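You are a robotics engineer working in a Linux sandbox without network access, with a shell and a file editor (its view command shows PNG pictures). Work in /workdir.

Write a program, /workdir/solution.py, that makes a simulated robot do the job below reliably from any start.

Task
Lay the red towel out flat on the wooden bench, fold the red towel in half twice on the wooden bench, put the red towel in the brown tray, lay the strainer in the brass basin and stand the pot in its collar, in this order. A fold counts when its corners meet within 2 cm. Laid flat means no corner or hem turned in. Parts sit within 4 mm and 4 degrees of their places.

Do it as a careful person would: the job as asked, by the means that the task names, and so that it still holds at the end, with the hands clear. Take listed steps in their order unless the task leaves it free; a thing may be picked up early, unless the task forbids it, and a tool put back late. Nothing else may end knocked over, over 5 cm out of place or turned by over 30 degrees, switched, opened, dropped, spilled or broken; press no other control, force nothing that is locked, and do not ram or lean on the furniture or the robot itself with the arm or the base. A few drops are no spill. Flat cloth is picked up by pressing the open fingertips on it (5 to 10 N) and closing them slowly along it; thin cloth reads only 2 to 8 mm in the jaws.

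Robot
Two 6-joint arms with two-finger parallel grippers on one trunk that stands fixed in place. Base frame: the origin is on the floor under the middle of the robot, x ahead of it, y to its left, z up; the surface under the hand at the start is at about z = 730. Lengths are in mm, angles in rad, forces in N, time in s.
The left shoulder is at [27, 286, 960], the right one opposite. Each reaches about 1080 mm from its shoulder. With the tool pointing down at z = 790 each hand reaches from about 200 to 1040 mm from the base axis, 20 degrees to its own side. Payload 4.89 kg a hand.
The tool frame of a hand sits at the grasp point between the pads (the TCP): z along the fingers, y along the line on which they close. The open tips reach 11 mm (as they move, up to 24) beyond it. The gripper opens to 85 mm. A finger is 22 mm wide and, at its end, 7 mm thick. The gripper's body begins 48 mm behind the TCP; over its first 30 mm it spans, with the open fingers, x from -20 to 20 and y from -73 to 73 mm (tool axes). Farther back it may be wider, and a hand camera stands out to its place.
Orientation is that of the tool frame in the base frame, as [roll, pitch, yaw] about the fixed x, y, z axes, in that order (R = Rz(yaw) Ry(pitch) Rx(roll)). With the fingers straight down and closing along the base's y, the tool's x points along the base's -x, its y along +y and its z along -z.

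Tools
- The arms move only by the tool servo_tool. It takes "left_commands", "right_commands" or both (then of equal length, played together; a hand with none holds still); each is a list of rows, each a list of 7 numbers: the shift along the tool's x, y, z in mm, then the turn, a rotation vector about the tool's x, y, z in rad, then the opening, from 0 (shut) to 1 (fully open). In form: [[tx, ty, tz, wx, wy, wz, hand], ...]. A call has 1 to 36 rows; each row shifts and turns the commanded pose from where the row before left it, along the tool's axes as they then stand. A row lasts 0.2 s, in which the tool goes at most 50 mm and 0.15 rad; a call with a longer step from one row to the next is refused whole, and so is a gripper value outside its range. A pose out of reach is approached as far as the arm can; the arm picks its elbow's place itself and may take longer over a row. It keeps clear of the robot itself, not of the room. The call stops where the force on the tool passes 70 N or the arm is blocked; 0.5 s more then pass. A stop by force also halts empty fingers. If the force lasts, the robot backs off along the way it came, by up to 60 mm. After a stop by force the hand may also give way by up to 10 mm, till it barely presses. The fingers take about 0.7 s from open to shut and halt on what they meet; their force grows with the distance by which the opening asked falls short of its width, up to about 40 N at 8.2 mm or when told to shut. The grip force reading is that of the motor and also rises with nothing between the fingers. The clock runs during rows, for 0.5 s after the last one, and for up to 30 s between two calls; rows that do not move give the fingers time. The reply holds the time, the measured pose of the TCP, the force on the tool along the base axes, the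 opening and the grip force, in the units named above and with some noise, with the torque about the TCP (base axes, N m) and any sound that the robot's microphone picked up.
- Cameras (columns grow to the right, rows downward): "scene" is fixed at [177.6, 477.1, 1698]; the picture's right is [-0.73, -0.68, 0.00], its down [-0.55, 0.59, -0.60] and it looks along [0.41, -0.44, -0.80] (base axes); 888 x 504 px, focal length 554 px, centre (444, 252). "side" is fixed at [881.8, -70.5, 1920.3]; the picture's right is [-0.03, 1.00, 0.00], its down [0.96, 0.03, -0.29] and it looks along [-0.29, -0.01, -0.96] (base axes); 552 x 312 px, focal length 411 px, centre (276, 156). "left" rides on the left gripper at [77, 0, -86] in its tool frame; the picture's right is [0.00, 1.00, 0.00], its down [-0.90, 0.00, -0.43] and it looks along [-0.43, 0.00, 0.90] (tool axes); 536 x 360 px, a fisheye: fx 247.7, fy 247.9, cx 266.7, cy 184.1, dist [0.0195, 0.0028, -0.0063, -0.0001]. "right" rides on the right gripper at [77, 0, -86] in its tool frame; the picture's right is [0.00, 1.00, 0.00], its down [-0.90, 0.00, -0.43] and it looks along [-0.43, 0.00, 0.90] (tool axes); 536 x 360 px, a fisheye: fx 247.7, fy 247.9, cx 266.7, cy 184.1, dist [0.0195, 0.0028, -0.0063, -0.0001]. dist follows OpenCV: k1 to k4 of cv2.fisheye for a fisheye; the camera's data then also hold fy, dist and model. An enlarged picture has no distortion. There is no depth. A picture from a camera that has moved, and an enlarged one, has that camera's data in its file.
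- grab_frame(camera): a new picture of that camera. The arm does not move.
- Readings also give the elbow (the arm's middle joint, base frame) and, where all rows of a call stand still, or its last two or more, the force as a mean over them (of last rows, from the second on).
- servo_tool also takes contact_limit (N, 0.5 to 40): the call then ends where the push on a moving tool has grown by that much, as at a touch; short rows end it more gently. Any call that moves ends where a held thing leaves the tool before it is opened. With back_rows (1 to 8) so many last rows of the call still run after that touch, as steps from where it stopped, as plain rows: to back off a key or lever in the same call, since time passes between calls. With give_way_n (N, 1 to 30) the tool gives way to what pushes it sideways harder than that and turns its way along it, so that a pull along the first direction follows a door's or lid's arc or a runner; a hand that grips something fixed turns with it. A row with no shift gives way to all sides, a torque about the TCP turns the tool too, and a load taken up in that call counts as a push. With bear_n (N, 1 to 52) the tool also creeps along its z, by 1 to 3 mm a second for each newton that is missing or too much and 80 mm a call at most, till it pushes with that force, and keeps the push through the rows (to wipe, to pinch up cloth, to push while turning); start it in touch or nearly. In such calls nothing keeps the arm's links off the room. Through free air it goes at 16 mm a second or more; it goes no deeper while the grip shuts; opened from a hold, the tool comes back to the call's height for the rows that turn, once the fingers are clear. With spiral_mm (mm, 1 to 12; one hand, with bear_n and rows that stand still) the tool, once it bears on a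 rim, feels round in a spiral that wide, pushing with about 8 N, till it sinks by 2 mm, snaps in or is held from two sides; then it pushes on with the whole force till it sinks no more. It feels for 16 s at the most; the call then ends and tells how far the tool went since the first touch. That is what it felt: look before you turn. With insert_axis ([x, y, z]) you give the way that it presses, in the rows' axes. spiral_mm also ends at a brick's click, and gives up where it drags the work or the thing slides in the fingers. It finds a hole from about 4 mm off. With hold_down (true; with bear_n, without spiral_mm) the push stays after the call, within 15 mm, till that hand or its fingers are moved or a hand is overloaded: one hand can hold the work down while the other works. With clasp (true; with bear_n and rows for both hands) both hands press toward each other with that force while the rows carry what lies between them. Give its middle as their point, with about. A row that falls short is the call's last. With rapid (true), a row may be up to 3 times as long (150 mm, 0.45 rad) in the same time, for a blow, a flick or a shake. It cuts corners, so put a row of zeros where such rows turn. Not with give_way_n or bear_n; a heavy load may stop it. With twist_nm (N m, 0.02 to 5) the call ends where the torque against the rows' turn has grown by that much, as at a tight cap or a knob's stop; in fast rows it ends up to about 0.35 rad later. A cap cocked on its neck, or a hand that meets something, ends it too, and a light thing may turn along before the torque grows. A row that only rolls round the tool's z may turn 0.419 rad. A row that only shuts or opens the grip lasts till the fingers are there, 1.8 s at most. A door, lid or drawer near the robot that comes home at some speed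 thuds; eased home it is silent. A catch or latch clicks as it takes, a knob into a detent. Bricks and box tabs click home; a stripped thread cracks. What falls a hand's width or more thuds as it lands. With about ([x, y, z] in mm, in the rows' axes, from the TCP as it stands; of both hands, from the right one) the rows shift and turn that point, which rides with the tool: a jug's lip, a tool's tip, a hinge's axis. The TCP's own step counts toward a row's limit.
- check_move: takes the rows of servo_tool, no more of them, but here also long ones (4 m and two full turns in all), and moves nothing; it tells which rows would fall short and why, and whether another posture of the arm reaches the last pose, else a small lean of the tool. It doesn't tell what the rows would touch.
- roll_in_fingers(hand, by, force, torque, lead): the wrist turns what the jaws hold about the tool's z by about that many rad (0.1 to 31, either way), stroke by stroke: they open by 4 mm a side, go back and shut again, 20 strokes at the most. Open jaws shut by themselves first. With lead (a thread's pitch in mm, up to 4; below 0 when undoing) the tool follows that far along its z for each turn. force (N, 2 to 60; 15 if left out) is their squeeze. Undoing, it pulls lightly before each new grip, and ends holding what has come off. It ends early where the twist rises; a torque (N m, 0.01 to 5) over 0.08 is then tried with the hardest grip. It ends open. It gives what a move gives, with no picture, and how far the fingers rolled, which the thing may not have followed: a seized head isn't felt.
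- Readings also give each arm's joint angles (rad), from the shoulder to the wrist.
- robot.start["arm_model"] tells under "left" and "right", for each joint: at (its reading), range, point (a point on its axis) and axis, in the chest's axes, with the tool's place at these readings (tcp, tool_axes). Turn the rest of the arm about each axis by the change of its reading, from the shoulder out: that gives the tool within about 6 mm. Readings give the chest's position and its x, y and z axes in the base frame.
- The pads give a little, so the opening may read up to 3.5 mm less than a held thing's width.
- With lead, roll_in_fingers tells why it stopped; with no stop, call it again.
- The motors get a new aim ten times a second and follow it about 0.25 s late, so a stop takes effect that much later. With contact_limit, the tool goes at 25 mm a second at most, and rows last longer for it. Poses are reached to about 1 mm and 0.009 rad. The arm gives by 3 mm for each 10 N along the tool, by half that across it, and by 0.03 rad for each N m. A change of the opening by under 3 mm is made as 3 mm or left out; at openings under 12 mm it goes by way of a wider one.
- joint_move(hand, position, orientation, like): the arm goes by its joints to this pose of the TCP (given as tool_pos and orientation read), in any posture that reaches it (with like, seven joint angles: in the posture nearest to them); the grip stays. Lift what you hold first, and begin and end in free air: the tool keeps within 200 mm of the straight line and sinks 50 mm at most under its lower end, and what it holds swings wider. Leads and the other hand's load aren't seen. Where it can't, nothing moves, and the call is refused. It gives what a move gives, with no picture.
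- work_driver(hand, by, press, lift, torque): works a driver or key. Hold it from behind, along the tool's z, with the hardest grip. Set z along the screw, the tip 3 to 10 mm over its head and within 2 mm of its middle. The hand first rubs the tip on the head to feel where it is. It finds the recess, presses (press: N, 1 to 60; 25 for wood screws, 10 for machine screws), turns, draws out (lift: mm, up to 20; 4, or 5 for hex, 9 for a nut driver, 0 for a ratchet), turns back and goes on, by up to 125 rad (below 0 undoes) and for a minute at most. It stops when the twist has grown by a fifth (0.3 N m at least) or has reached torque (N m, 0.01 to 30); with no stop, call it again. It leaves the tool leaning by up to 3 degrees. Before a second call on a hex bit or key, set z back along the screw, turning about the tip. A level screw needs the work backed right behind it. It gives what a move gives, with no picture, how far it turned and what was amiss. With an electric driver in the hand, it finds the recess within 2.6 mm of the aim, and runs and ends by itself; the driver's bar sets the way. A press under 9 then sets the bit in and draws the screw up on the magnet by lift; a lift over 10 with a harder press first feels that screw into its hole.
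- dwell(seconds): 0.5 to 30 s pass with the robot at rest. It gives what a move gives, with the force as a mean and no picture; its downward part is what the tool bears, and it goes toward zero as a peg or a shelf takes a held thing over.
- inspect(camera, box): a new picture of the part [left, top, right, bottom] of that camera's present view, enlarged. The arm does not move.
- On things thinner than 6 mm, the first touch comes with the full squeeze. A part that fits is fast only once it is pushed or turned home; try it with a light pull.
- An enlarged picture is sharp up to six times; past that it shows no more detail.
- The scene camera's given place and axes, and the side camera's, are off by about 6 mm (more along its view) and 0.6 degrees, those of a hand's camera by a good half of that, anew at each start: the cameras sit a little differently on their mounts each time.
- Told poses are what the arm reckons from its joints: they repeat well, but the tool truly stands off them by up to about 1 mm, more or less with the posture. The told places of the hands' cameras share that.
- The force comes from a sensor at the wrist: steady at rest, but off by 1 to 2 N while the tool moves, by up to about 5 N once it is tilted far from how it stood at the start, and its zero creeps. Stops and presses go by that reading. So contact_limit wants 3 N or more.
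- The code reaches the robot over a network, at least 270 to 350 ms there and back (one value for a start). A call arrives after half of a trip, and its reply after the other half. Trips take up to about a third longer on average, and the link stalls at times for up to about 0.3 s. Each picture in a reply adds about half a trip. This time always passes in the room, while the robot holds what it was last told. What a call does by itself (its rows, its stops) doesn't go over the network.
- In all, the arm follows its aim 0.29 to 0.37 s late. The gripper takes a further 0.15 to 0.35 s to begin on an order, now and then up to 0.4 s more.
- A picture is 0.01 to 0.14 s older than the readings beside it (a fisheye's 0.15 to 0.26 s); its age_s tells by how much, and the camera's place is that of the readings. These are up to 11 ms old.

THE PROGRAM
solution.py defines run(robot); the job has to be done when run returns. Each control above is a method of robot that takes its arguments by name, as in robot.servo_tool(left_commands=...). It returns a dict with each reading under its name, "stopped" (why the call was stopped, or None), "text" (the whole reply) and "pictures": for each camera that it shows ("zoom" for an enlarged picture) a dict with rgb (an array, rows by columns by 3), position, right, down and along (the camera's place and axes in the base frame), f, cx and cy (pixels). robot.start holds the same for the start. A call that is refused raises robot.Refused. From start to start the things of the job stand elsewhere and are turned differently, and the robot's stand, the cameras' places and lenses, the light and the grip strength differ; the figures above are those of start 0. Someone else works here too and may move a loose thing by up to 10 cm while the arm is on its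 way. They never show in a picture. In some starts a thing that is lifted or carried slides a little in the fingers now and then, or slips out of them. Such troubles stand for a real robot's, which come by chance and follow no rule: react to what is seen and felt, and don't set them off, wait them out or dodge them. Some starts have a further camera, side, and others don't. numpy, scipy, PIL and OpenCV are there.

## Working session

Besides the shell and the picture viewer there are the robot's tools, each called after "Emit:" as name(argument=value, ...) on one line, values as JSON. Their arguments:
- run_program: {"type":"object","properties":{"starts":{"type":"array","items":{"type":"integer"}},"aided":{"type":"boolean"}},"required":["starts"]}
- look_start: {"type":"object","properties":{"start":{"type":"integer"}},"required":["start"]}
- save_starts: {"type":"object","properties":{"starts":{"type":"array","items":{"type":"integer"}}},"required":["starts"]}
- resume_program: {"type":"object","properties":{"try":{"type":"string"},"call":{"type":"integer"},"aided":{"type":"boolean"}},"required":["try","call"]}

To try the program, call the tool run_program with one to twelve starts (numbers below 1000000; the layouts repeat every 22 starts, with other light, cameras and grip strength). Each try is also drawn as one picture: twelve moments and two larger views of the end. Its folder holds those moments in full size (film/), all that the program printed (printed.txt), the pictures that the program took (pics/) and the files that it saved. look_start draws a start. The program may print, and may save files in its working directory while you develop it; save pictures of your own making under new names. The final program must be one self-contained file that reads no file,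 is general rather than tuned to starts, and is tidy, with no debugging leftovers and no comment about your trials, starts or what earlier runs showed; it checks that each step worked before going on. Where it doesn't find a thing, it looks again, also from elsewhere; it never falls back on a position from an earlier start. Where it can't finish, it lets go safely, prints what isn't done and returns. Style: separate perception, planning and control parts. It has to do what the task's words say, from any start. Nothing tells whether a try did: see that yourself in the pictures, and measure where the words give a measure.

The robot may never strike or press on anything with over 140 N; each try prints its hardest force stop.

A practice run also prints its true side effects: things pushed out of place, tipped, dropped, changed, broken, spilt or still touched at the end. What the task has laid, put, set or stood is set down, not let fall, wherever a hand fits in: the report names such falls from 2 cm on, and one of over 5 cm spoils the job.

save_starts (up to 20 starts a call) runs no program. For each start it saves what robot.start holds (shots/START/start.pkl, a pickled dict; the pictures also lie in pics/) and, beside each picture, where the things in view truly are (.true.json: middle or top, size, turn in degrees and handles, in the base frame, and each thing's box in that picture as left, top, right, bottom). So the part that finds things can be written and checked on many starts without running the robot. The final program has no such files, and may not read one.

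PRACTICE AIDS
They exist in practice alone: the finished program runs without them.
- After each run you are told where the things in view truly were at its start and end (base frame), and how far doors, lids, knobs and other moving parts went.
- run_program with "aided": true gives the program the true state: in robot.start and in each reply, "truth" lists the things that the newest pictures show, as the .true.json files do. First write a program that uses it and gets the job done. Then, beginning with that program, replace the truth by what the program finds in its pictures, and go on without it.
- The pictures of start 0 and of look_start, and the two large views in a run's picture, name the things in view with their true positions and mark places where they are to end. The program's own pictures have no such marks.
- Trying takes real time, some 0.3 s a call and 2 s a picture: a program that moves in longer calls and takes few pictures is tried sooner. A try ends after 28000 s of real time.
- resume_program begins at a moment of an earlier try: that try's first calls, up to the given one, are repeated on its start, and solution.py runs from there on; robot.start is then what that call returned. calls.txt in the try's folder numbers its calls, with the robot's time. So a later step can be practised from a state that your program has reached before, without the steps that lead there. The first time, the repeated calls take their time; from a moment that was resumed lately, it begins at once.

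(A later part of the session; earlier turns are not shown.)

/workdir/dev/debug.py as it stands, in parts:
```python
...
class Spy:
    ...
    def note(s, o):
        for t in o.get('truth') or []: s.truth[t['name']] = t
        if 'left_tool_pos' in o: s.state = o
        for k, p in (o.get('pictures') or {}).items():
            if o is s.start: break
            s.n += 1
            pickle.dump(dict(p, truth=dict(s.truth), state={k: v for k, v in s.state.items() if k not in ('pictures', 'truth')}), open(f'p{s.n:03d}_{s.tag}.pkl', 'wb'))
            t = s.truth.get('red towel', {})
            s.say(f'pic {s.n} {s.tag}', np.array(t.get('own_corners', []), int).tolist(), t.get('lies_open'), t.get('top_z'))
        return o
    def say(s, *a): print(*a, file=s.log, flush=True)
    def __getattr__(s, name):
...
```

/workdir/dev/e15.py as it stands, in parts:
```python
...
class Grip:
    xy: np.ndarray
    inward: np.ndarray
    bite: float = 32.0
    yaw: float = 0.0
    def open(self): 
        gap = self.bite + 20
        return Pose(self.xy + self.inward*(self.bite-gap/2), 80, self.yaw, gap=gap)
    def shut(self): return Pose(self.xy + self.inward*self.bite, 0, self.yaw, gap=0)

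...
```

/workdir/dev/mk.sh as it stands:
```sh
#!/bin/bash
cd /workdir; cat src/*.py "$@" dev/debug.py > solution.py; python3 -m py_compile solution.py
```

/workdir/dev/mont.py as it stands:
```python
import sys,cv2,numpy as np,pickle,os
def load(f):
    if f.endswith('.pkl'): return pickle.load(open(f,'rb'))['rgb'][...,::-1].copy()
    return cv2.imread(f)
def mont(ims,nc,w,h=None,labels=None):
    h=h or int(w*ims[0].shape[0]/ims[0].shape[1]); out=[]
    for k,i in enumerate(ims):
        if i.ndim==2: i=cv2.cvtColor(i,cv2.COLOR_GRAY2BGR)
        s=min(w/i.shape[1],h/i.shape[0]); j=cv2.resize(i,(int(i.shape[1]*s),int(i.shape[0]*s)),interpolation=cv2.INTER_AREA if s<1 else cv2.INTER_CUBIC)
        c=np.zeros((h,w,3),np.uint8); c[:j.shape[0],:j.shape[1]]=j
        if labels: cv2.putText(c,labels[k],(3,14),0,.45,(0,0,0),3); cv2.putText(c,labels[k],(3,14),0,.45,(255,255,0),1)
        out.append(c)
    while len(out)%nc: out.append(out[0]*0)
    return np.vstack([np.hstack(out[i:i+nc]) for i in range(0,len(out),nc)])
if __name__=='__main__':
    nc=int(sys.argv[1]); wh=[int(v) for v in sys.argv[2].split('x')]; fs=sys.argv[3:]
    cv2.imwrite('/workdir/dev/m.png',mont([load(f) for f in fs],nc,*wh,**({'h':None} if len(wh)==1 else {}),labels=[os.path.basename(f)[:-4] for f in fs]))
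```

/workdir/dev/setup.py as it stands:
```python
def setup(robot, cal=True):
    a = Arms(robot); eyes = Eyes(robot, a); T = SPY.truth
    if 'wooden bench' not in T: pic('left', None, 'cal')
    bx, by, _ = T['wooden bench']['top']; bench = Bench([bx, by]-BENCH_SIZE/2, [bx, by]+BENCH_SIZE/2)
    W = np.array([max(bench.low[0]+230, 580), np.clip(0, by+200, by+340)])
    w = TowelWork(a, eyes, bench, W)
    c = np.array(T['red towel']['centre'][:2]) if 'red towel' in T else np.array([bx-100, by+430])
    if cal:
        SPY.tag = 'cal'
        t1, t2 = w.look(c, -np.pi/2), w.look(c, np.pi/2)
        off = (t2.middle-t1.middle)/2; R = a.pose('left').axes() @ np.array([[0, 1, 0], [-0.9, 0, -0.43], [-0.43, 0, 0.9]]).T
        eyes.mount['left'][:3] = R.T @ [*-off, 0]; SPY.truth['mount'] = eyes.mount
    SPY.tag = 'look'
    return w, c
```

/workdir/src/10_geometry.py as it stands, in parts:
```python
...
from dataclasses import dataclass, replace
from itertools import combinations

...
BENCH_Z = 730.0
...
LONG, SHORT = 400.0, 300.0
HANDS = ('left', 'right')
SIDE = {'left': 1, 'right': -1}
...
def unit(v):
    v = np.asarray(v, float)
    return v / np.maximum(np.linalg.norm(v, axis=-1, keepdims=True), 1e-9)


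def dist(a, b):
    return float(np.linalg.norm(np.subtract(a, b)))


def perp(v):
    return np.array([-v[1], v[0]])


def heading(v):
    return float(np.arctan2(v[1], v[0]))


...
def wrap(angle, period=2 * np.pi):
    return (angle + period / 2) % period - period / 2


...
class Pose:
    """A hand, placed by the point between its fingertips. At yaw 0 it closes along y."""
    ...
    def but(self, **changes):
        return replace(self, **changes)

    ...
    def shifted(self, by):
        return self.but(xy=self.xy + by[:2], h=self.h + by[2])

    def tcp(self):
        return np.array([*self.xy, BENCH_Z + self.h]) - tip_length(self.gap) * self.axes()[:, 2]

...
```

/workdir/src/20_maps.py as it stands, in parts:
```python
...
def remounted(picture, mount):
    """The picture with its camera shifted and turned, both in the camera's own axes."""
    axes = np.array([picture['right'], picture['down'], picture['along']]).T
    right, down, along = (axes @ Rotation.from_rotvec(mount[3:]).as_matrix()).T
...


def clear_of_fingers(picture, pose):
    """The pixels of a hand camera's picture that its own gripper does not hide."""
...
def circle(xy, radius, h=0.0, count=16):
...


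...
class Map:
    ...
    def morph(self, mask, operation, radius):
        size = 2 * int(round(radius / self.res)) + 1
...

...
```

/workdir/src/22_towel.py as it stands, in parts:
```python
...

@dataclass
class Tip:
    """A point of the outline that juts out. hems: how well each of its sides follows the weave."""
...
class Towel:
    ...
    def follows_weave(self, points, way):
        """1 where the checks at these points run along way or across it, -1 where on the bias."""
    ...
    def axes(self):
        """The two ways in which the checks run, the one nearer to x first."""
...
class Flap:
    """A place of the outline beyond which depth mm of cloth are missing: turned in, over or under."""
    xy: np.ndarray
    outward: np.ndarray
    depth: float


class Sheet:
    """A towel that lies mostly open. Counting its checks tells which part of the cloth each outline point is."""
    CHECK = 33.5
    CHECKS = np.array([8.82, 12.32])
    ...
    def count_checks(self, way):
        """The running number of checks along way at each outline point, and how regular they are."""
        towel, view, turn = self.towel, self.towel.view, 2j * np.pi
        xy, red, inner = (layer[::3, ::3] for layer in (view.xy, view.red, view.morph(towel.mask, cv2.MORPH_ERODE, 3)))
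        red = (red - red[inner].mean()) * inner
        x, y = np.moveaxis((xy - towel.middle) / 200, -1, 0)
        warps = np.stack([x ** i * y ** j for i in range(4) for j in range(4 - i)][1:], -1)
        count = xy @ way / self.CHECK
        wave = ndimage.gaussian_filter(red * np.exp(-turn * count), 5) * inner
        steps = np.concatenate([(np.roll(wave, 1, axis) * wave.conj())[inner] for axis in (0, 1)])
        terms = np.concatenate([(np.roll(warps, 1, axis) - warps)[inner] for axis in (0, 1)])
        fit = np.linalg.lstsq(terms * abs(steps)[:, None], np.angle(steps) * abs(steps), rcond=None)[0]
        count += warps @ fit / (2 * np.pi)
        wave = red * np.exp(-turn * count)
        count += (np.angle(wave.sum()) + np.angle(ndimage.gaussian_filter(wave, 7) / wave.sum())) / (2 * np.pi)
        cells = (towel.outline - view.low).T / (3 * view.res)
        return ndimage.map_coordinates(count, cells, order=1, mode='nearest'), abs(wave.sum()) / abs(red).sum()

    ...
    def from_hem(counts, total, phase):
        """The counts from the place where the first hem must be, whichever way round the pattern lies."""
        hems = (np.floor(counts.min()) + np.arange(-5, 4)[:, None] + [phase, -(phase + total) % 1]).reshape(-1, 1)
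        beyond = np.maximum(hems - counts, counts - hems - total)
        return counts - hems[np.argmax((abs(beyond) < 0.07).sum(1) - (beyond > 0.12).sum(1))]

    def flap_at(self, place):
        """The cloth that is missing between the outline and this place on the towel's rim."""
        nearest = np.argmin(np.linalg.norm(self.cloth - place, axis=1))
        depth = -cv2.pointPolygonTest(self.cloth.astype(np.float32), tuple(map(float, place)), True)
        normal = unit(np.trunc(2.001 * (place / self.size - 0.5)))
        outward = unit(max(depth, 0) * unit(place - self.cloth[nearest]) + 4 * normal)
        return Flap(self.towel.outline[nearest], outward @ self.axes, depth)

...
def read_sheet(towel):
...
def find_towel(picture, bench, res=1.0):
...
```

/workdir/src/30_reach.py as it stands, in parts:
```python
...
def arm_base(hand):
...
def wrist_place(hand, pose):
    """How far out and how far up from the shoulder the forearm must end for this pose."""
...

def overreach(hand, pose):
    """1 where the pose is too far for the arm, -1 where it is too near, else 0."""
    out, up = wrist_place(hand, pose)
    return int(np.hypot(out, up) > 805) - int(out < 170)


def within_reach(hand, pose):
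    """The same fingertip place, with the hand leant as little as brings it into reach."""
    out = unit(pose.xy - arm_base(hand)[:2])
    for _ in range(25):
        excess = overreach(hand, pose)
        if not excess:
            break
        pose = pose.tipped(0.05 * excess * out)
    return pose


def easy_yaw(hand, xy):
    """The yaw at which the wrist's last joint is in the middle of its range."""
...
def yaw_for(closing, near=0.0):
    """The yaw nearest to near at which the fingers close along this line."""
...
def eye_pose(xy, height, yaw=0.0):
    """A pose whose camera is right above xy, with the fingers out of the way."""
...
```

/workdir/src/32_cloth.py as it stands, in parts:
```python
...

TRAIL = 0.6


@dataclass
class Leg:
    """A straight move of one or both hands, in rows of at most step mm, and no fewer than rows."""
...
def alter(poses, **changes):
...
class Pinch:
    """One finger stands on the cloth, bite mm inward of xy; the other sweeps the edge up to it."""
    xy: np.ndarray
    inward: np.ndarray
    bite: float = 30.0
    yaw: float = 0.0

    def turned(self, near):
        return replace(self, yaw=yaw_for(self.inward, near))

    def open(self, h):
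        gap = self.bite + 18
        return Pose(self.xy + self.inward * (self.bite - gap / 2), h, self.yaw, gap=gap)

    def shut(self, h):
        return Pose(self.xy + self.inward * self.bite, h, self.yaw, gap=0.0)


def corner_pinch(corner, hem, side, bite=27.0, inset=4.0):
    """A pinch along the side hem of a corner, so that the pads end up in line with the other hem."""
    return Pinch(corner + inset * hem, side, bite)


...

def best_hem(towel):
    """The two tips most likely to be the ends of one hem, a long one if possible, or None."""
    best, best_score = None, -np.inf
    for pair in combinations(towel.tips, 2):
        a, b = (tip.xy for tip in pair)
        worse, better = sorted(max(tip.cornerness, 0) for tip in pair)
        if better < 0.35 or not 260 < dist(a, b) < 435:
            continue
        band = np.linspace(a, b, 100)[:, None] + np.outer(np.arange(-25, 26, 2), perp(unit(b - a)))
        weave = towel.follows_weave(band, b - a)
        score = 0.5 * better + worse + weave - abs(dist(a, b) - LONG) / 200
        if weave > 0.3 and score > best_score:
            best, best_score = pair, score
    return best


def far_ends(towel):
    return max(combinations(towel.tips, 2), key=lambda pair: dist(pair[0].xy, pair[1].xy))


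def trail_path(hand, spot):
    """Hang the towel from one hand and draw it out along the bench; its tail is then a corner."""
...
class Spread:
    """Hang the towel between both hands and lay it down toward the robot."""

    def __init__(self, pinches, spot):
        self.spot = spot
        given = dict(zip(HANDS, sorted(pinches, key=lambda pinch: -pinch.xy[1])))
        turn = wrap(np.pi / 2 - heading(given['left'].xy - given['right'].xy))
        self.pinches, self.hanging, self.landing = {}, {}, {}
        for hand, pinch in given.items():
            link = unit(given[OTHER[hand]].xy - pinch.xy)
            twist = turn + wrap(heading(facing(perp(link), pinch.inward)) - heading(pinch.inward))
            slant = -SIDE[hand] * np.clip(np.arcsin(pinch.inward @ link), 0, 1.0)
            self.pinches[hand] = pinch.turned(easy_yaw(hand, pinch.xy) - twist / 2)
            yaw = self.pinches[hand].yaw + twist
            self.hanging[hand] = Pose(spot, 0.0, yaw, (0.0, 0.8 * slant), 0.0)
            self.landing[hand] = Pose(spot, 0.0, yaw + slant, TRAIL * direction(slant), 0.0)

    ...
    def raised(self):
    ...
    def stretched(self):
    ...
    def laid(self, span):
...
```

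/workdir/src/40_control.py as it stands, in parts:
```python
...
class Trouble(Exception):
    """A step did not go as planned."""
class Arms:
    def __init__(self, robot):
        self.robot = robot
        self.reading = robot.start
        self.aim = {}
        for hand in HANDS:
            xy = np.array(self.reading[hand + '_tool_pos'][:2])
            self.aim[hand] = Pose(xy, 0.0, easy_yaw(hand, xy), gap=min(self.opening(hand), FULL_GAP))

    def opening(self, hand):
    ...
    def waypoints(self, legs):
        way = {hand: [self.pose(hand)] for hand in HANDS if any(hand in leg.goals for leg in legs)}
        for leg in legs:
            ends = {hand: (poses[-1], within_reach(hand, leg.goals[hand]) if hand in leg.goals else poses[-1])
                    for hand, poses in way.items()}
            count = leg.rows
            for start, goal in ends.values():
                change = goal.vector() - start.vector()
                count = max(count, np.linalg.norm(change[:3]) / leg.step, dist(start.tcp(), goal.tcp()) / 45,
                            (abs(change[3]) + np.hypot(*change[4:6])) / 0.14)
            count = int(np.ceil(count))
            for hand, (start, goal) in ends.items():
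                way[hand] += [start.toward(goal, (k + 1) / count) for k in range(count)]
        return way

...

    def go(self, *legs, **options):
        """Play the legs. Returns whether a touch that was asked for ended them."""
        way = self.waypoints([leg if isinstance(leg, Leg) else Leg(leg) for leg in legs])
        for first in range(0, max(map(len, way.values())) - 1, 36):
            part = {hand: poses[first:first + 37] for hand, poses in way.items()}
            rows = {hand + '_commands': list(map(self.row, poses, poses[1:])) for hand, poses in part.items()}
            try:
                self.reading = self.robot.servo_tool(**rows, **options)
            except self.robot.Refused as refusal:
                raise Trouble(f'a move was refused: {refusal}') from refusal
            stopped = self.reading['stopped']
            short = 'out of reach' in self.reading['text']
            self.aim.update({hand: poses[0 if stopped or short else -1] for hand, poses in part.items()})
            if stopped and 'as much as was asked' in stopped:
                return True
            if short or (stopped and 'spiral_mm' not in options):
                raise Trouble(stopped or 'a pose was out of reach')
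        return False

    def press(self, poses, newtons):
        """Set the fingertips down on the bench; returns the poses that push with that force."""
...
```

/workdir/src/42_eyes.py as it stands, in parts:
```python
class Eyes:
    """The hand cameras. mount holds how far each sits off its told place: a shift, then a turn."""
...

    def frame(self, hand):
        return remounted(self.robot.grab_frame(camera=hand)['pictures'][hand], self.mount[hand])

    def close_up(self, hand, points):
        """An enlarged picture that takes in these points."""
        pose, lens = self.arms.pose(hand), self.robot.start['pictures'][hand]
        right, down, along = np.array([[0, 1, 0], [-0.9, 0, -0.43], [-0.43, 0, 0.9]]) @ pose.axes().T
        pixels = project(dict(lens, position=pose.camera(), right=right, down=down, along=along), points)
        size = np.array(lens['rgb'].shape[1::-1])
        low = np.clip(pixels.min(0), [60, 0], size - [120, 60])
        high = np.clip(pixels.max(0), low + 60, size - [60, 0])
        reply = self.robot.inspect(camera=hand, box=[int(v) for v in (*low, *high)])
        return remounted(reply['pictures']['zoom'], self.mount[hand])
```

View /workdir/dev/m.png

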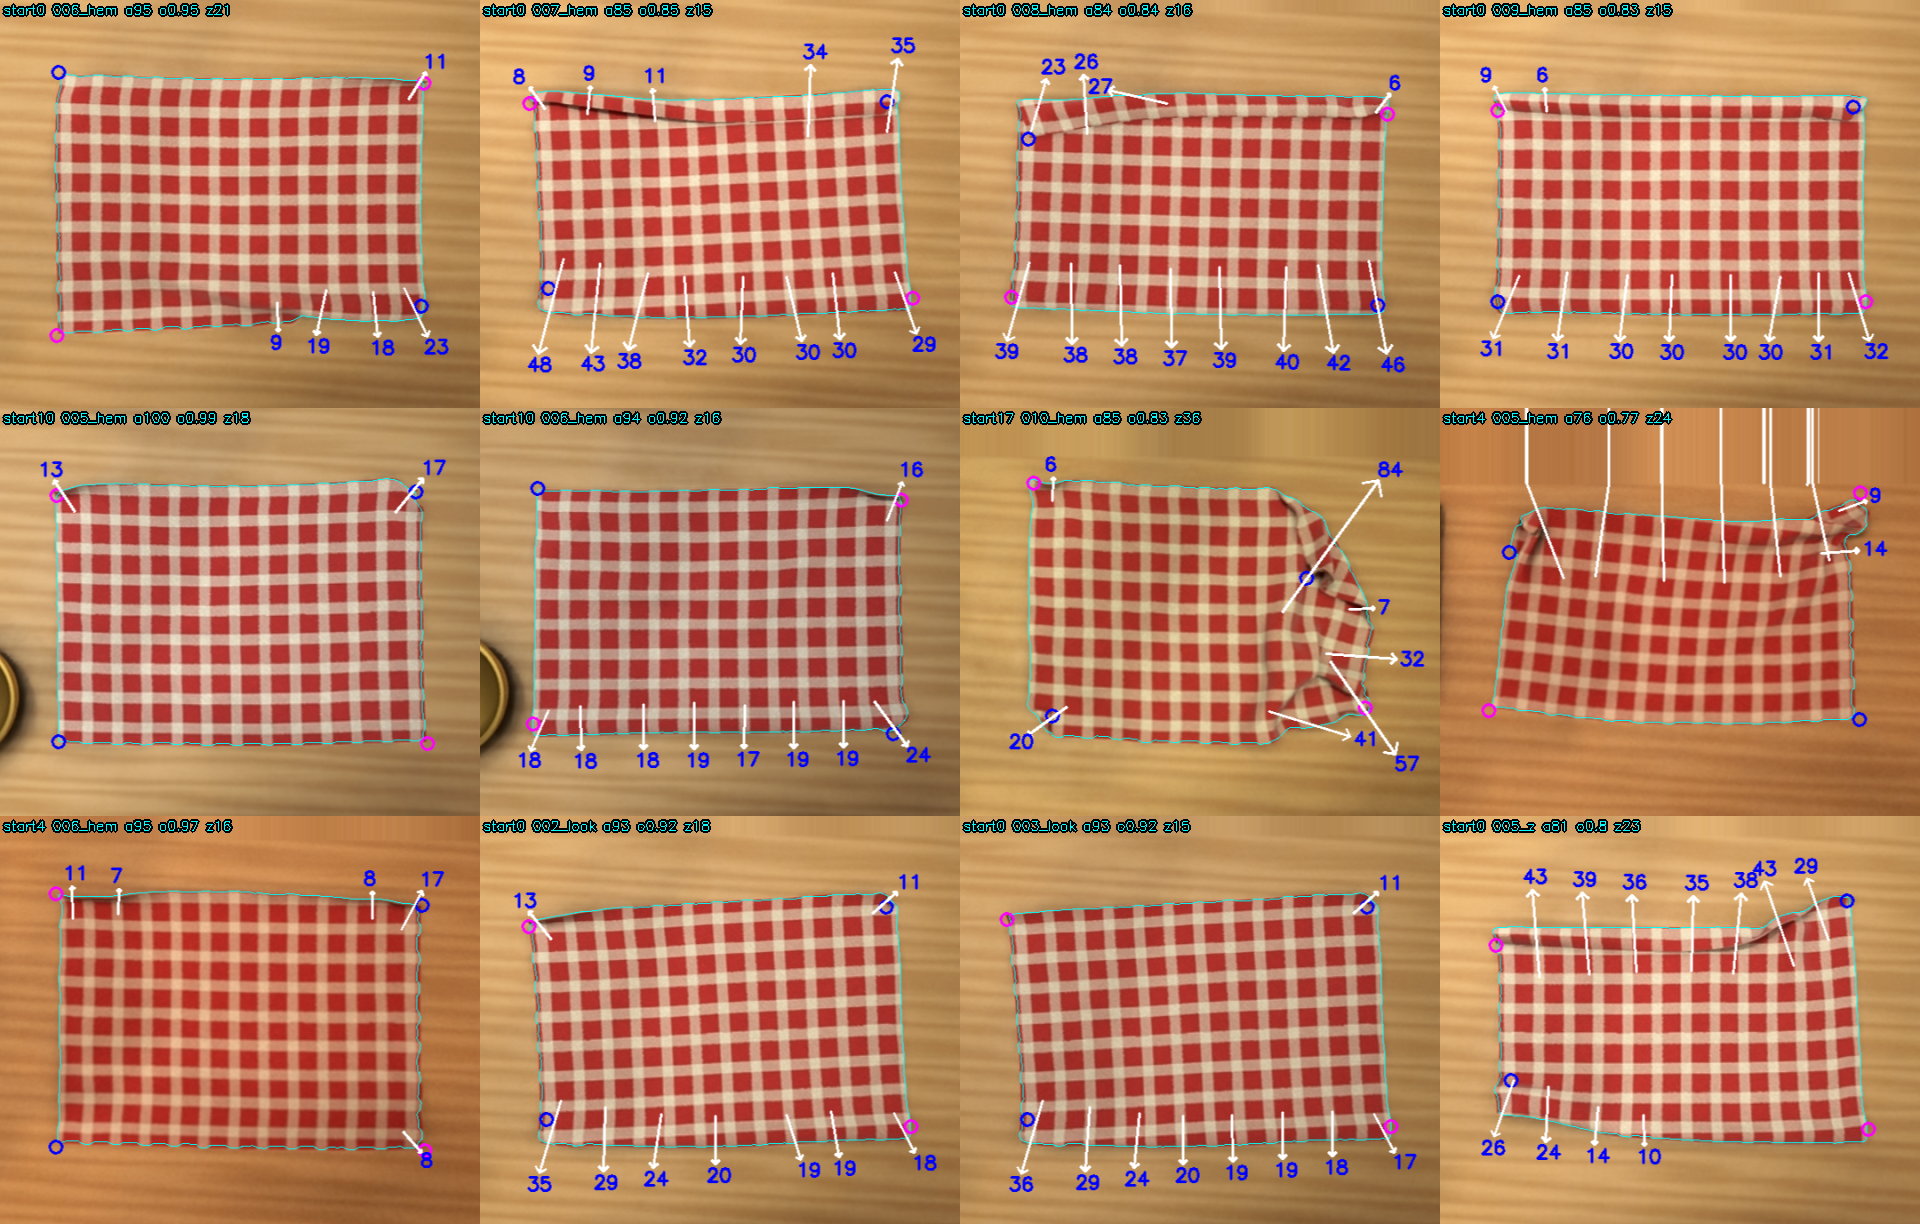

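```bash
cd /workdir && python3 - <<'E'
s=open('src/22_towel.py').read()
s=s.replace("view.morph(towel.mask, cv2.MORPH_ERODE, 3)))\n        red =","view.morph(towel.mask, cv2.MORPH_ERODE, 22)))\n        red =")
s=s.replace("""        return counts - hems[np.argmax((abs(beyond) < 0.07).sum(1) - (beyond > 0.12).sum(1))]""",
"""        on_hem = np.maximum((abs(beyond) < 0.07).sum(1) - 60, 0)
        off_centre = abs(hems[:, 0] + total / 2 - counts.mean())
        return counts - hems[np.argmax(on_hem - (beyond > 0.12).sum(1) - off_centre)]""")
s=s.replace("""        normal = unit(np.trunc(2.001 * (place / self.size - 0.5)))
        outward = unit(max(depth, 0) * unit(place - self.cloth[nearest]) + 4 * normal)
        return Flap(self.towel.outline[nearest], outward @ self.axes, depth)""",
"""        normal = np.trunc(2.001 * (place / self.size - 0.5))
        outward = unit(max(depth, 0) * unit(place - self.cloth[nearest]) + 6 * normal)
        rounding = 2.0 if normal.all() else 0.0
        return Flap(self.towel.outline[nearest], outward @ self.axes, depth - rounding)""")
open('src/22_towel.py','w').write(s)

s=open('src/30_reach.py').read()
s=s.replace('''def within_reach(hand, pose):
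    """The same fingertip place, with the hand leant as little as brings it into reach."""
    out = unit(pose.xy - arm_base(hand)[:2])
    for _ in range(25):
        excess = overreach(hand, pose)
''','''def meets_shelf(pose, bench):
    """Whether the wrist would be as high and as far back as the shelf over the bench."""
    wrist = pose.tcp() - 242 * pose.axes()[:, 2]
    return wrist[2] > BENCH_Z + 610 and wrist[0] > bench.low[0] + 485


def within_reach(hand, pose, bench):
    """The same fingertip place, with the hand leant as little as brings it into reach."""
    out = unit(pose.xy - arm_base(hand)[:2])
    for _ in range(25):
        excess = int(meets_shelf(pose, bench)) or overreach(hand, pose)
''')
s=s.replace('''def overreach(hand, pose):''','''def stretch(hand, pose):
    return float(np.hypot(*wrist_place(hand, pose)))


def overreach(hand, pose):''')
s=s.replace("""    out, up = wrist_place(hand, pose)
    return int(np.hypot(out, up) > 805) - int(out < 170)""","""    return int(stretch(hand, pose) > 805) - int(wrist_place(hand, pose)[0] < 170)""")
open('src/30_reach.py','w').write(s)

s=open('src/32_cloth.py').read()
a,b=s.index('def corner_pinch'),s.index('def far_ends')
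s=s[:a]+'''def best_hem(towel):
    """The two tips most likely to be the ends of one hem, a long one if possible, or None."""
    ends = far_ends(towel)
    axis = ends[1].xy - ends[0].xy
    scores = {}
    for tip, other in permutations(towel.tips, 2):
        a, b = tip.xy, other.xy
        if not 250 < dist(a, b) < 435:
            continue
        band = np.linspace(a, b, 100)[:, None] + np.outer(np.arange(-25, 26, 2), perp(unit(b - a)))
        weave = towel.follows_weave(band, b - a)
        aside = abs((a - b) @ perp(unit(axis)))
        beside_diagonal = (np.linalg.norm(axis) > DIAGONAL and other in ends and aside > 125
                           and min(dist(a, end.xy) for end in ends) > 200)
        if beside_diagonal or (tip.cornerness > 0.35 and weave > 0.3):
            scores[tip, other] = (tip.cornerness + 0.7 * other.cornerness + 0.5 * weave + 0.5 * beside_diagonal
                                  - abs(dist(a, b) - LONG) / 300)
    return max(scores, key=scores.get, default=None)


'''+s[b:]
s=s.replace("TRAIL = 0.6\n","TRAIL = 0.6\nDIAGONAL = 425.0\n")
s=s.replace("    bite: float = 30.0","    bite: float = 32.0")
s=s.replace('''    def __init__(self, pinches, spot):
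        self.spot = spot
        given = dict(zip(HANDS, sorted(pinches, key=lambda pinch: -pinch.xy[1])))
''','''    def __init__(self, pinches, spot, middle):
        self.spot = spot
        turned_over = perp(unit(pinches[0].xy + pinches[1].xy - 2 * middle))
        given = dict(zip(HANDS, sorted(pinches, key=lambda pinch: -pinch.xy @ (0.2 * turned_over + [0, 1]))))
''')
s+='''def stroke_path(hand, flap, margin):
    """One finger stands on the cloth inside the flap; opening, the other one sweeps the flap out."""
    stand = flap.xy - flap.outward * (max(flap.depth, 24) + margin)
    yaw = yaw_for(flap.outward, easy_yaw(hand, stand))

    def at(gap, h):
        half = gap / 2 + 7
        lean = 0.35 / half + half / 4000
        return {hand: Pose(stand + flap.outward * gap / 2, h + half * lean, yaw, flap.outward * lean, gap)}

    return [Leg(at(0, 45), rows=4), Leg(at(0, 12)), Leg(at(0, -1), step=6),
            *(Leg(at(gap, -1)) for gap in np.linspace(14, 76, 10)), Leg(at(76, -1)), Leg(at(76, 45))]


def hem_to_turn(sheet):
    """Pinches at the ends of the hem by which an open towel is best laid down anew."""
    corners = [sheet.flap_at(sheet.size * ends) for ends in ((0, 0), (0, 1), (1, 1), (1, 0))]

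    def cost(k):
        ends = corners[k - 1], corners[k]
        return sum(max(end.depth, 30) - end.xy[0] / 25 for end in ends) + 45 * (k % 2 == 0)

    best = min(range(4), key=cost)
    return [Pinch(end.xy, unit(unit(np.sign(sheet.axes @ (sheet.towel.middle - end.xy)) @ sheet.axes) - 0.3 * end.outward))
            for end in (corners[best - 1], corners[best])]


class Fold:
    """Carry two corners over in an arc and lay them on the two that face them."""

    def __init__(self, corners, goals, layers):
        self.pinches, self.ends, self.layers = {}, {}, layers
        bite, inset, lying = {1: (27, 4, 24), 2: (34, 6, 30)}[layers]
        for k, hand in enumerate(HANDS):
            way, hem = unit(goals[k] - corners[k]), unit(corners[1 - k] - corners[k])
            outside = heading(hem) if abs(wrap(heading(hem) - easy_yaw(hand, goals[k]))) < 2.6 else heading(-hem)
            self.pinches[hand] = Pinch(corners[k] + inset * hem, way, bite).turned(outside)
            self.ends[hand] = goals[k] + inset * hem - lying * way

    def poses(self, share):
        poses = {}
        for hand, pinch in self.pinches.items():
            start = pinch.shut(0)
            travel = self.ends[hand] - start.xy
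            poses[hand] = start.but(xy=start.xy + travel * (0.3 - 0.3 * np.cos(np.pi * share) + 0.4 * share),
                                    h=0.42 * np.linalg.norm(travel) * np.sin(np.pi * share) + (9 + 3 * self.layers) * share,
                                    lean=-pinch.inward * TRAIL * max(0, 2 * share - 1))
        return poses

    def legs(self, count=12):
        return [Leg(self.poses((k + 1) / count)) for k in range(count)]

    def strain(self):
        """How far an arm must stretch; the pinch, which has to be upright, counts for more."""
        return max(stretch(hand, pose.but(lean=(0, 0))) + extra
                   for share, extra in ((0, 40), (1, 0)) for hand, pose in self.poses(share).items())


def ways_to_fold(corners, axis, layers):
    """The four ways of halving an oblong along this axis, the easiest first."""
    ends = np.moveaxis(corners, axis, 0)
    return sorted((Fold(*ends[::first, ::left], layers) for first in (1, -1) for left in (1, -1)), key=Fold.strain)


'''
open('src/32_cloth.py','w').write(s)

s=open('src/10_geometry.py').read()
s=s.replace("import combinations","import combinations, permutations")
open('src/10_geometry.py','w').write(s)
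s=open('src/22_towel.py').read()
s=s.replace("@dataclass\nclass Tip","@dataclass(eq=False)\nclass Tip")
open('src/22_towel.py','w').write(s)

s=open('src/40_control.py').read()
s=s.replace("""    def __init__(self, robot):
        self.robot = robot
""","""    def __init__(self, robot, bench):
        self.robot, self.bench = robot, bench
""")
s=s.replace("""            ends = {hand: (poses[-1], within_reach(hand, leg.goals[hand]) if hand in leg.goals else poses[-1])
                    for hand, poses in way.items()}
""","""            goals = {hand: within_reach(hand, goal, self.bench) for hand, goal in leg.goals.items()}
            ends = {hand: (poses[-1], goals.get(hand, poses[-1])) for hand, poses in way.items()}
""")
s=s.replace('''    def go(self''','''    def can_go(self, legs):
        rows = {}
        for hand, poses in self.waypoints(legs).items():
            poses = [poses[int(k)] for k in np.linspace(0, len(poses) - 1, 25)]
            rows[hand + '_commands'] = list(map(self.row, poses, poses[1:]))
        return 'every row is in reach' in self.robot.check_move(**rows)['text']

    def go(self''')
open('src/40_control.py','w').write(s)

s=open('src/42_eyes.py').read()
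s=s.replace('''    def frame(self, hand):
        return remounted(self.robot.grab_frame(camera=hand)['pictures'][hand], self.mount[hand])
''','''    def finished(self, hand, picture):
        pose = self.arms.pose(hand)
        return dict(remounted(picture, self.mount[hand]), clear=clear_of_fingers(picture, pose))

    def frame(self, hand):
        return self.finished(hand, self.robot.grab_frame(camera=hand)['pictures'][hand])
''')
s=s.replace("return remounted(reply['pictures']['zoom'], self.mount[hand])","return self.finished(hand, reply['pictures']['zoom'])")
open('src/42_eyes.py','w').write(s)

s=open('dev/setup.py').read()
s=s.replace("a = Arms(robot); eyes = Eyes(robot, a); T","T").replace("    w = TowelWork","    a = Arms(robot, bench); eyes = Eyes(robot, a)\n    w = TowelWork").replace("np.clip(0, by+200, by+340)","np.clip(50, by+200, by+360)")
open('dev/setup.py','w').write(s)
s=open('dev/debug.py').read()
s=s.replace("            return o\n        return call","            if name == 'check_move': s.say('check', o['text'][:400].replace('\\n', ' | '))\n            return o\n        return call")
s+='''def _tagged(cls, names):
    for n in names:
        def mk(f, n):
            def g(self, *a, **k):
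                SPY.tag = n; SPY.say('==', n)
                try: return f(self, *a, **k)
                except Trouble as e: SPY.tag = n+'X'; SPY.say('!!', n, e); raise
            return g
        if hasattr(cls, n): setattr(cls, n, mk(getattr(cls, n), n))
_tagged(TowelWork, ['trail', 'spread', 'smooth', 'turn_over', 'fold', 'stow'])
'''
open('dev/debug.py','w').write(s)
E
cat > src/50_towel.py <<'E'
# ---------------------------------------------------------------------------
# The job: the towel
# ---------------------------------------------------------------------------

class TowelWork:
    def __init__(self, arms, eyes, bench, spot):
        self.arms, self.eyes, self.bench, self.spot = arms, eyes, bench, spot
        self.parked = {hand: Pose(spot + [-60, SIDE[hand] * 470], 250) for hand in HANDS}

    def look_from(self, xy, yaw=0.0):
        self.arms.go({'left': eye_pose(xy, 500, yaw), 'right': self.parked['right']})
        return find_towel(self.eyes.close_up('left', circle(xy, 330)), self.bench)

    def look(self, xy=None):
        towel = self.look_from(self.spot if xy is None else xy)
        for yaw in (0.0, np.pi / 2, -np.pi / 2):
            if towel and not towel.whole:
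                towel = self.look_from((towel.outline.min(0) + towel.outline.max(0)) / 2, yaw)
        if not towel:
            raise Trouble('the towel is not in sight')
        return towel

    def holding(self, hands):
        return all(self.arms.opening(hand) > 1.0 for hand in hands)

    def let_go(self, hands):
        poses = alter(self.arms.poses(hands), gap=24.0)
        self.arms.go(Leg(poses, rows=3), {hand: pose.shifted(-70 * pose.axes()[:, 2]) for hand, pose in poses.items()})

    def recover(self):
        """Set down whatever is still held, and get the hands off the cloth."""
        arms = self.arms
        poses = {hand: pose for hand, pose in arms.poses().items() if arms.opening(hand) < 15 or pose.h < 40}
        if poses:
            shift = self.spot - np.mean([pose.xy for pose in poses.values()], 0)
            if any(pose.h > 40 for pose in poses.values()):
                arms.go({hand: pose.but(xy=pose.xy + shift, h=35, lean=(0, 0), gap=0.0) for hand, pose in poses.items()})
            self.let_go(poses)

    def hand_for(self, xy):
        return 'right' if stretch('left', Pose(xy, 0.0)) > 770 else 'left'

    def take(self, pinches):
        arms = self.arms
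        above = {hand: pinch.open(110) for hand, pinch in pinches.items()}
        arms.go({**self.parked, **above})
        down = arms.press(above, 8)
        arms.go(down, Leg({hand: pinch.shut(down[hand].h) for hand, pinch in pinches.items()}, rows=8),
                {hand: pinch.shut(8) for hand, pinch in pinches.items()})
        if not self.holding(pinches):
            raise Trouble('the cloth was not caught')

    def trail(self, tip):
        pinch = Pinch(tip.xy, tip.inward).turned(0.0)
        hand = self.hand_for(tip.xy)
        self.take({hand: pinch})
        self.arms.go({hand: pinch.shut(120)}, *trail_path(hand, self.spot))
        self.let_go([hand])

    def spread(self, towel, tips):
        arms, plan = self.arms, Spread([Pinch(tip.xy, tip.inward) for tip in tips], self.spot, towel.middle)
        self.take(plan.pinches)
        arms.go(alter(arms.poses(), h=90), plan.raised())
        arms.go(plan.stretched(), contact_limit=4)
        arms.go(*plan.laid(dist(arms.pose('left').xy, arms.pose('right').xy)))
        self.let_go(HANDS)

    def turn_over(self, sheet):
        arms, plan = self.arms, Spread(hem_to_turn(sheet), self.spot, sheet.towel.middle)
        self.take(plan.pinches)
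        arms.go(alter(arms.poses(), h=90), *plan.laid(dist(arms.pose('left').xy, arms.pose('right').xy) + 12))
        self.let_go(HANDS)

    def unfold(self, towel):
        hem, ends = best_hem(towel), far_ends(towel)
        if hem or dist(ends[0].xy, ends[1].xy) > DIAGONAL:
            self.spread(towel, hem or ends)
        else:
            self.trail(max(towel.tips, key=lambda tip: dist(tip.xy, self.last_held) + 150 * max(0, tip.cornerness - 0.15)))
            self.last_held = min(self.arms.poses().values(), key=lambda pose: pose.h).xy

    def smooth(self, flaps, margin=18):
        for hand in HANDS:
            legs = [leg for flap in flaps if self.hand_for(flap.xy) == hand for leg in stroke_path(hand, flap, margin)]
            if legs:
                self.arms.go({**self.parked, **alter(legs[0].goals, h=100)}, *legs)

    def ready_to_fold(self, sheet):
        return sheet.worst < 10 and abs(sheet.axes[1][1]) > 0.95 and dist(sheet.towel.middle, self.spot) < 60

    def lay_flat(self, towel):
        stroked, self.last_held = [], towel.middle
        for _ in range(16):
            sheet = read_sheet(towel)
            fresh = [flap for flap in sheet.flaps if not any(map(flap.same_as, stroked))] if sheet else []
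            stroked = stroked + fresh[:4] if fresh else []
            try:
                if not sheet:
                    self.unfold(towel)
                elif fresh:
                    self.smooth(fresh[:4])
                elif self.ready_to_fold(sheet):
                    return towel
                else:
                    self.turn_over(sheet)
            except Trouble:
                self.recover()
            towel = self.look()
        raise Trouble('the towel would not lie flat')

    def fold(self, corners, axis, layers):
        arms = self.arms
        for plan in ways_to_fold(corners, axis, layers):
            if arms.can_go([Leg(alter(plan.poses(0), h=110)), Leg(plan.poses(0)), *plan.legs()]):
                self.take(plan.pinches)
                arms.go(*plan.legs())
                return self.let_go(HANDS)
        raise Trouble('the towel lies where it cannot be folded')


E
python3 - <<'E'
s=open('/workdir/src/22_towel.py').read()
s=s.replace('''    depth: float

''','''    depth: float

    def same_as(self, other):
        return dist(self.xy, other.xy) < 75 and self.outward @ other.outward > 0.8 and abs(self.depth - other.depth) < 4

''',1)
open('/workdir/src/22_towel.py','w').write(s)
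E
sed -i 's/w.look(c, -np.pi\/2), w.look(c, np.pi\/2)/w.look_from(c, -np.pi\/2), w.look_from(c, np.pi\/2)/' dev/setup.py
cat > dev/e19.py <<'E'
def run(robot):
    w, c = setup(robot)
    t = w.lay_flat(w.look(c)); print('flat', SPY.n, SPY.state['time'], SPY.truth['red towel']['lies_open'])
    w.fold(t.corners(), 1, 1); t = w.look(); print(corners().astype(int).tolist())
    w.fold(t.corners(), 0, 2); t = w.look()
E
dev/mk.sh dev/setup.py dev/e19.py
```

```text
(no output)
```

Emit:
run_program(starts=[0,2,4,5,7,10], aided=true)

```text
start 0: the program ran to its end; ended at 268 s after 74 calls; force stops 0; side effects: none; picture: runs/023_start0/film.png
truly, at the start (base frame, mm): red towel middle [654.0, 333.0, 752.0], its own corners [[706.0, 233.0, 731.0], [629.0, 354.0, 731.0], [566.0, 313.0, 731.0], [742.0, 354.0, 731.0]], 20% lying open; wooden bench top [728.0, -120.0, 730.0], turned 90.0 degrees; towel tray top [451.0, -402.0, 735.0], turned -88.0 degrees; brass basin middle [680.0, -301.0, 755.0], turned -90.0 degrees; brass strainer middle [707.0, -528.0, 744.0], turned 36.0 degrees; brass water pot middle [827.0, -356.0, 783.0], turned 158.0 degrees; brown tray middle [451.0, -402.0, 741.0], turned -88.0 degrees; camera rig leaflet middle [467.0, -1044.0, 1213.0], turned -90.0 degrees
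truly, at the end (base frame, mm): red towel middle [624.0, 187.0, 737.0], its own corners [[628.0, 176.0, 733.0], [673.0, 260.0, 736.0], [688.0, 291.0, 731.0], [685.0, 224.0, 734.0]], 24% lying open; wooden bench top [728.0, -120.0, 730.0], turned 90.0 degrees; towel tray top [451.0, -402.0, 735.0], turned -88.0 degrees; brass basin middle [680.0, -301.0, 755.0], turned -90.0 degrees; brass strainer middle [707.0, -528.0, 744.0], turned 36.0 degrees; brass water pot middle [827.0, -356.0, 783.0], turned 158.0 degrees; brown tray middle [451.0, -402.0, 741.0], turned -88.0 degrees; reed mat middle [728.0, -385.0, 732.0], turned -90.0 degrees
flat 10 220.3 0.98
[[403, 230, 735], [404, 289, 737], [693, 294, 731], [684, 227, 735]]

start 2: the program crashed; ended at 244 s after 61 calls; force stops 0; side effects: gamchha is still touched; picture: runs/023_start2/film.png
truly, at the start (base frame, mm): red towel middle [581.0, 140.0, 752.0], its own corners [[664.0, 48.0, 731.0], [549.0, 151.0, 733.0], [505.0, 90.0, 731.0], [643.0, 190.0, 731.0]], 20% lying open; wooden bench top [678.0, -270.0, 730.0], turned 90.0 degrees; towel tray top [416.0, -580.0, 735.0], turned -85.0 degrees; brass basin middle [656.0, -464.0, 755.0], turned -90.0 degrees; brass strainer middle [655.0, -636.0, 744.0], turned -90.0 degrees; brass water pot middle [812.0, -636.0, 783.0], turned -158.0 degrees; brown tray middle [416.0, -580.0, 741.0], turned -85.0 degrees
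truly, at the end (base frame, mm): red towel middle [535.0, 67.0, 731.0], its own corners [[672.0, 281.0, 733.0], [687.0, -136.0, 737.0], [401.0, -140.0, 742.0], [382.0, 266.0, 741.0]], 100% lying open; wooden bench top [678.0, -270.0, 730.0], turned 90.0 degrees; towel tray top [416.0, -580.0, 735.0], turned -85.0 degrees; brass basin middle [656.0, -464.0, 755.0], turned -90.0 degrees; brass strainer middle [655.0, -636.0, 744.0], turned -90.0 degrees; brass water pot middle [812.0, -636.0, 783.0], turned -158.0 degrees
flat 11 232.5 1.0
Traceback (most recent call last):
  File "solution.py", line 907, in run
    _run(SPY)
    ~~~~^^^^^
  File "solution.py", line 869, in run
    w.fold(t.corners(), 1, 1); t = w.look(); print(corners().astype(int).tolist())
    ~~~~~~^^^^^^^^^^^^^^^^^^^
  File "solution.py", line 918, in g
    try: return f(self, *a, **k)
                ~^^^^^^^^^^^^^^^
  File "solution.py", line 845, in fold
    self.take(plan.pinches)
    ~~~~~~~~~^^^^^^^^^^^^^^
  File "solution.py", line 778, in take
    arms.go(down, Leg({hand: pinch.shut(down[hand].h) for hand, pinch in pinches.items()}, rows=8),
    ~~~~~~~^^^^^^^^^^^^^^^^^^^^^^^^^^^^^^^^^^^^^^^^^^^^^^^^^^^^^^^^^^^^^^^^^^^^^^^^^^^^^^^^^^^^^^^^
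  File "solution.py", line 694, in go
    raise Trouble(stopped or 'a pose was out of reach')
<run_path>.Trouble: a pose was out of reach

start 4: the program crashed; ended at 73 s after 21 calls; force stops 0; side effects: none; picture: runs/023_start4/film.png
truly, at the start (base frame, mm): red towel middle [759.0, 406.0, 752.0], its own corners [[857.0, 356.0, 731.0], [729.0, 414.0, 731.0], [708.0, 335.0, 731.0], [822.0, 490.0, 731.0]], 21% lying open; wooden bench top [828.0, -20.0, 730.0], turned 90.0 degrees; towel tray top [549.0, -268.0, 735.0], turned -92.0 degrees; brass basin middle [783.0, -236.0, 755.0], turned -86.0 degrees; brass strainer middle [791.0, -408.0, 744.0], turned -86.0 degrees; brass water pot middle [932.0, -419.0, 783.0], turned -165.0 degrees; brown tray middle [549.0, -268.0, 741.0], turned -92.0 degrees; reed mat middle [836.0, -317.0, 732.0], turned -86.0 degrees
truly, at the end (base frame, mm): red towel middle [609.0, 170.0, 734.0], its own corners [[536.0, 377.0, 731.0], [499.0, -7.0, 754.0], [738.0, -45.0, 738.0], [747.0, 369.0, 731.0]], 81% lying open; wooden bench top [828.0, -20.0, 730.0], turned 90.0 degrees; towel tray top [549.0, -268.0, 735.0], turned -92.0 degrees; brass basin middle [783.0, -236.0, 755.0], turned -86.0 degrees; brass strainer middle [791.0, -408.0, 744.0], turned -86.0 degrees; brass water pot middle [932.0, -419.0, 783.0], turned -165.0 degrees; brown tray middle [549.0, -268.0, 741.0], turned -92.0 degrees
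Traceback (most recent call last):
  File "solution.py", line 829, in lay_flat
    self.unfold(towel)
    ~~~~~~~~~~~^^^^^^^
  File "solution.py", line 807, in unfold
    self.spread(towel, hem or ends)
    ~~~~~~~~~~~^^^^^^^^^^^^^^^^^^^^
  File "solution.py", line 918, in g
    try: return f(self, *a, **k)
                ~^^^^^^^^^^^^^^^
  File "solution.py", line 795, in spread
    arms.go(*plan.laid(dist(arms.pose('left').xy, arms.pose('right').xy)))
    ~~~~~~~^^^^^^^^^^^^^^^^^^^^^^^^^^^^^^^^^^^^^^^^^^^^^^^^^^^^^^^^^^^^^^^
  File "solution.py", line 694, in go
    raise Trouble(stopped or 'a pose was out of reach')
<run_path>.Trouble: a pose was out of reach

During handling of the above exception, another exception occurred:

Traceback (most recent call last):
  File "solution.py", line 907, in run
    _run(SPY)
    ~~~~^^^^^
  File "solution.py", line 868, in run
    t = w.lay_flat(w.look(c)); print('flat', SPY.n, SPY.state['time'], SPY.truth['red towel']['lies_open'])
  File "solution.py", line 837, in lay_flat
    self.recover()
    ~~~~~~~~~~~~^^
  File "solution.py", line 768, in recover
    self.let_go(poses)
    ~~~~~~~~~~~^^^^^^^
  File "solution.py", line 758, in let_go
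    self.arms.go(Leg(poses, rows=3), {hand: pose.shifted(-70 * pose.axes()[:, 2]) for hand, pose in poses.items()})
    ~~~~~~~~~~~~^^^^^^^^^^^^^^^^^^^^^^^^^^^^^^^^^^^^^^^^^^^^^^^^^^^^^^^^^^^^^^^^^^^^^^^^^^^^^^^^^^^^^^^^^^^^^^^^^^^
  File "solution.py", line 694, in go
    raise Trouble(stopped or 'a pose was out of reach')
<run_path>.Trouble: a pose was out of reach

start 5: the program ran to its end; ended at 469 s after 124 calls; force stops 0; side effects: none; picture: runs/023_start5/film.png
truly, at the start (base frame, mm): red towel middle [515.0, 289.0, 749.0], its own corners [[575.0, 185.0, 731.0], [491.0, 306.0, 733.0], [421.0, 238.0, 731.0], [623.0, 323.0, 731.0]], 22% lying open; wooden bench top [628.0, -170.0, 730.0], turned 90.0 degrees; towel tray top [355.0, -435.0, 735.0], turned -87.0 degrees; brass basin middle [586.0, -349.0, 755.0], turned -90.0 degrees; brass strainer middle [646.0, -577.0, 744.0], turned 117.0 degrees; brass water pot middle [743.0, -405.0, 783.0], turned 146.0 degrees; reed mat middle [634.0, -433.0, 732.0], turned -90.0 degrees; brown tray middle [355.0, -435.0, 741.0], turned -87.0 degrees
truly, at the end (base frame, mm): red towel middle [633.0, -55.0, 737.0], its own corners [[696.0, -99.0, 734.0], [696.0, -142.0, 740.0], [699.0, -147.0, 757.0], [702.0, -90.0, 732.0]], 25% lying open; wooden bench top [628.0, -170.0, 730.0], turned 90.0 degrees; towel tray top [355.0, -435.0, 735.0], turned -87.0 degrees; brass basin middle [586.0, -349.0, 755.0], turned -90.0 degrees; brass strainer middle [646.0, -577.0, 744.0], turned 117.0 degrees; brass water pot middle [743.0, -405.0, 783.0], turned 146.0 degrees; reed mat middle [634.0, -433.0, 732.0], turned -90.0 degrees; brown tray middle [355.0, -435.0, 741.0], turned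 -87.0 degrees
flat 29 414.9 0.99
[[697, -105, 735], [697, -151, 740], [410, -155, 731], [421, -89, 756]]

start 7: the program ran to its end; ended at 155 s after 49 calls; force stops 0; side effects: none; picture: runs/023_start7/film.png
truly, at the start (base frame, mm): red towel middle [537.0, 93.0, 750.0], its own corners [[608.0, -2.0, 731.0], [509.0, 106.0, 731.0], [470.0, 49.0, 731.0], [627.0, 148.0, 731.0]], 23% lying open; wooden bench top [628.0, -370.0, 730.0], turned 90.0 degrees; towel tray top [343.0, -623.0, 735.0], turned -91.0 degrees; brass basin middle [590.0, -547.0, 755.0], turned -86.0 degrees; brass strainer middle [601.0, -719.0, 744.0], turned -86.0 degrees; brass water pot middle [723.0, -694.0, 783.0], turned -177.0 degrees; brown tray middle [343.0, -623.0, 741.0], turned -91.0 degrees; reed mat middle [645.0, -627.0, 732.0], turned -86.0 degrees
truly, at the end (base frame, mm): red towel middle [636.0, 79.0, 735.0], its own corners [[696.0, 173.0, 749.0], [703.0, 163.0, 741.0], [701.0, 184.0, 738.0], [697.0, 176.0, 731.0]], 26% lying open; wooden bench top [628.0, -370.0, 730.0], turned 90.0 degrees; towel tray top [343.0, -623.0, 735.0], turned -91.0 degrees; brass basin middle [590.0, -547.0, 755.0], turned -86.0 degrees; brass strainer middle [601.0, -719.0, 744.0], turned -86.0 degrees; brass water pot middle [723.0, -694.0, 783.0], turned -177.0 degrees; reed mat middle [645.0, -627.0, 732.0], turned -86.0 degrees; brown tray middle [343.0, -623.0, 741.0], turned -91.0 degrees
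flat 9 106.5 0.98
[[412, 189, 737], [424, 181, 744], [707, 174, 745], [702, 175, 731]]

start 10: the program crashed; ended at 551 s after 145 calls; force stops 0; side effects: none; picture: runs/023_start10/film.png
truly, at the start (base frame, mm): red towel middle [560.0, 224.0, 750.0], its own corners [[678.0, 197.0, 731.0], [531.0, 227.0, 731.0], [512.0, 123.0, 731.0], [642.0, 304.0, 731.0]], 23% lying open; wooden bench top [678.0, -170.0, 730.0], turned 90.0 degrees; towel tray top [404.0, -455.0, 735.0], turned -88.0 degrees; brass basin middle [641.0, -263.0, 754.0], turned -62.0 degrees; brass strainer middle [698.0, -571.0, 744.0], turned 106.0 degrees; brass water pot middle [798.0, -407.0, 783.0], turned 74.0 degrees; brown tray middle [404.0, -455.0, 741.0], turned -88.0 degrees; reed mat middle [678.0, -435.0, 732.0], turned -90.0 degrees
truly, at the end (base frame, mm): red towel middle [536.0, 64.0, 731.0], its own corners [[390.0, -137.0, 737.0], [424.0, 233.0, 750.0], [684.0, 272.0, 731.0], [677.0, -141.0, 738.0]], 100% lying open; wooden bench top [678.0, -170.0, 730.0], turned 90.0 degrees; towel tray top [404.0, -455.0, 735.0], turned -88.0 degrees; brass basin middle [641.0, -263.0, 754.0], turned -62.0 degrees; brass strainer middle [698.0, -571.0, 744.0], turned 106.0 degrees; brass water pot middle [798.0, -407.0, 783.0], turned 74.0 degrees; brown tray middle [404.0, -455.0, 741.0], turned -88.0 degrees; reed mat middle [678.0, -435.0, 732.0], turned -90.0 degrees
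Traceback (most recent call last):
  File "solution.py", line 907, in run
    _run(SPY)
    ~~~~^^^^^
  File "solution.py", line 868, in run
    t = w.lay_flat(w.look(c)); print('flat', SPY.n, SPY.state['time'], SPY.truth['red towel']['lies_open'])
  File "solution.py", line 839, in lay_flat
    raise Trouble('the towel would not lie flat')
<run_path>.Trouble: the towel would not lie flat
```

```bash
cd /workdir; grep -h -E "reach|!!|check" runs/023_*/log.txt | cut -c1-520; python3 dev/show.py 7 280 $(for s in 0 2 7 4; do ls runs/023_start$s/p*.pkl | tail -n +4; done)
```

```text
!! spread stopped in row 23 (right hand): the held thing left the tool; the commanded pose is now the measured one
check left hand would fall short: row 15, 16, 17, 18 (row 15: joint 6 at its end (1 is at the shoulder); short by 5.0 mm and 0.052 rad; another posture of the arm reaches the last pose)
check every row is in reach
check every row is in reach
!! spread the cloth was not caught
  [142] t=75.5 l [439.8, 327.4, 69.4] F[1.8, -1.6, -2.9] g24.3 r [431.4, -237.4, 87.9] F[1.1, 1.2, -0.4] g24.0 left hand out of reach, approached as far as the arm can: row 5 (row 5: joint 6 at its end (1 is at the shoulder); short by 24.0 mm and 0.017 rad)
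!! spread a pose was out of reach
check every row is in reach
  [394] t=244.2 l [668.6, 268.3, 23.4] F[-0.9, 0.7, 6.6] g45.3 r [387.7, 258.3, 24.8] F[1.7, -1.4, 6.6] g44.4 left hand out of reach, approached as far as the arm can: row 1 (row 1: joint 6 at its end (1 is at the shoulder); short by 4.0 mm and 0.017 rad)
!! fold a pose was out of reach
  [118] t=69.8 l [516.7, 373.0, 48.9] F[-0.1, -2.1, -2.0] g2.9 r [505.3, -5.6, 42.1] F[-1.1, -0.7, -1.1] g2.4 left hand out of reach, approached as far as the arm can: row 23 (row 23: joint 6 at its end (1 is at the shoulder); short by 9.0 mm and 0.035 rad)
!! spread a pose was out of reach
  [124] t=72.8 l [514.3, 376.7, 58.3] F[-0.1, -1.6, -2.3] g23.5 r [486.4, -10.5, 70.5] F[-1.3, -0.9, -1.3] g24.0 left hand out of reach, approached as far as the arm can: row 4 (row 4: joint 6 at its end (1 is at the shoulder); short by 24.0 mm and 0.017 rad)
check every row is in reach
check every row is in reach
check every row is in reach
check every row is in reach
```

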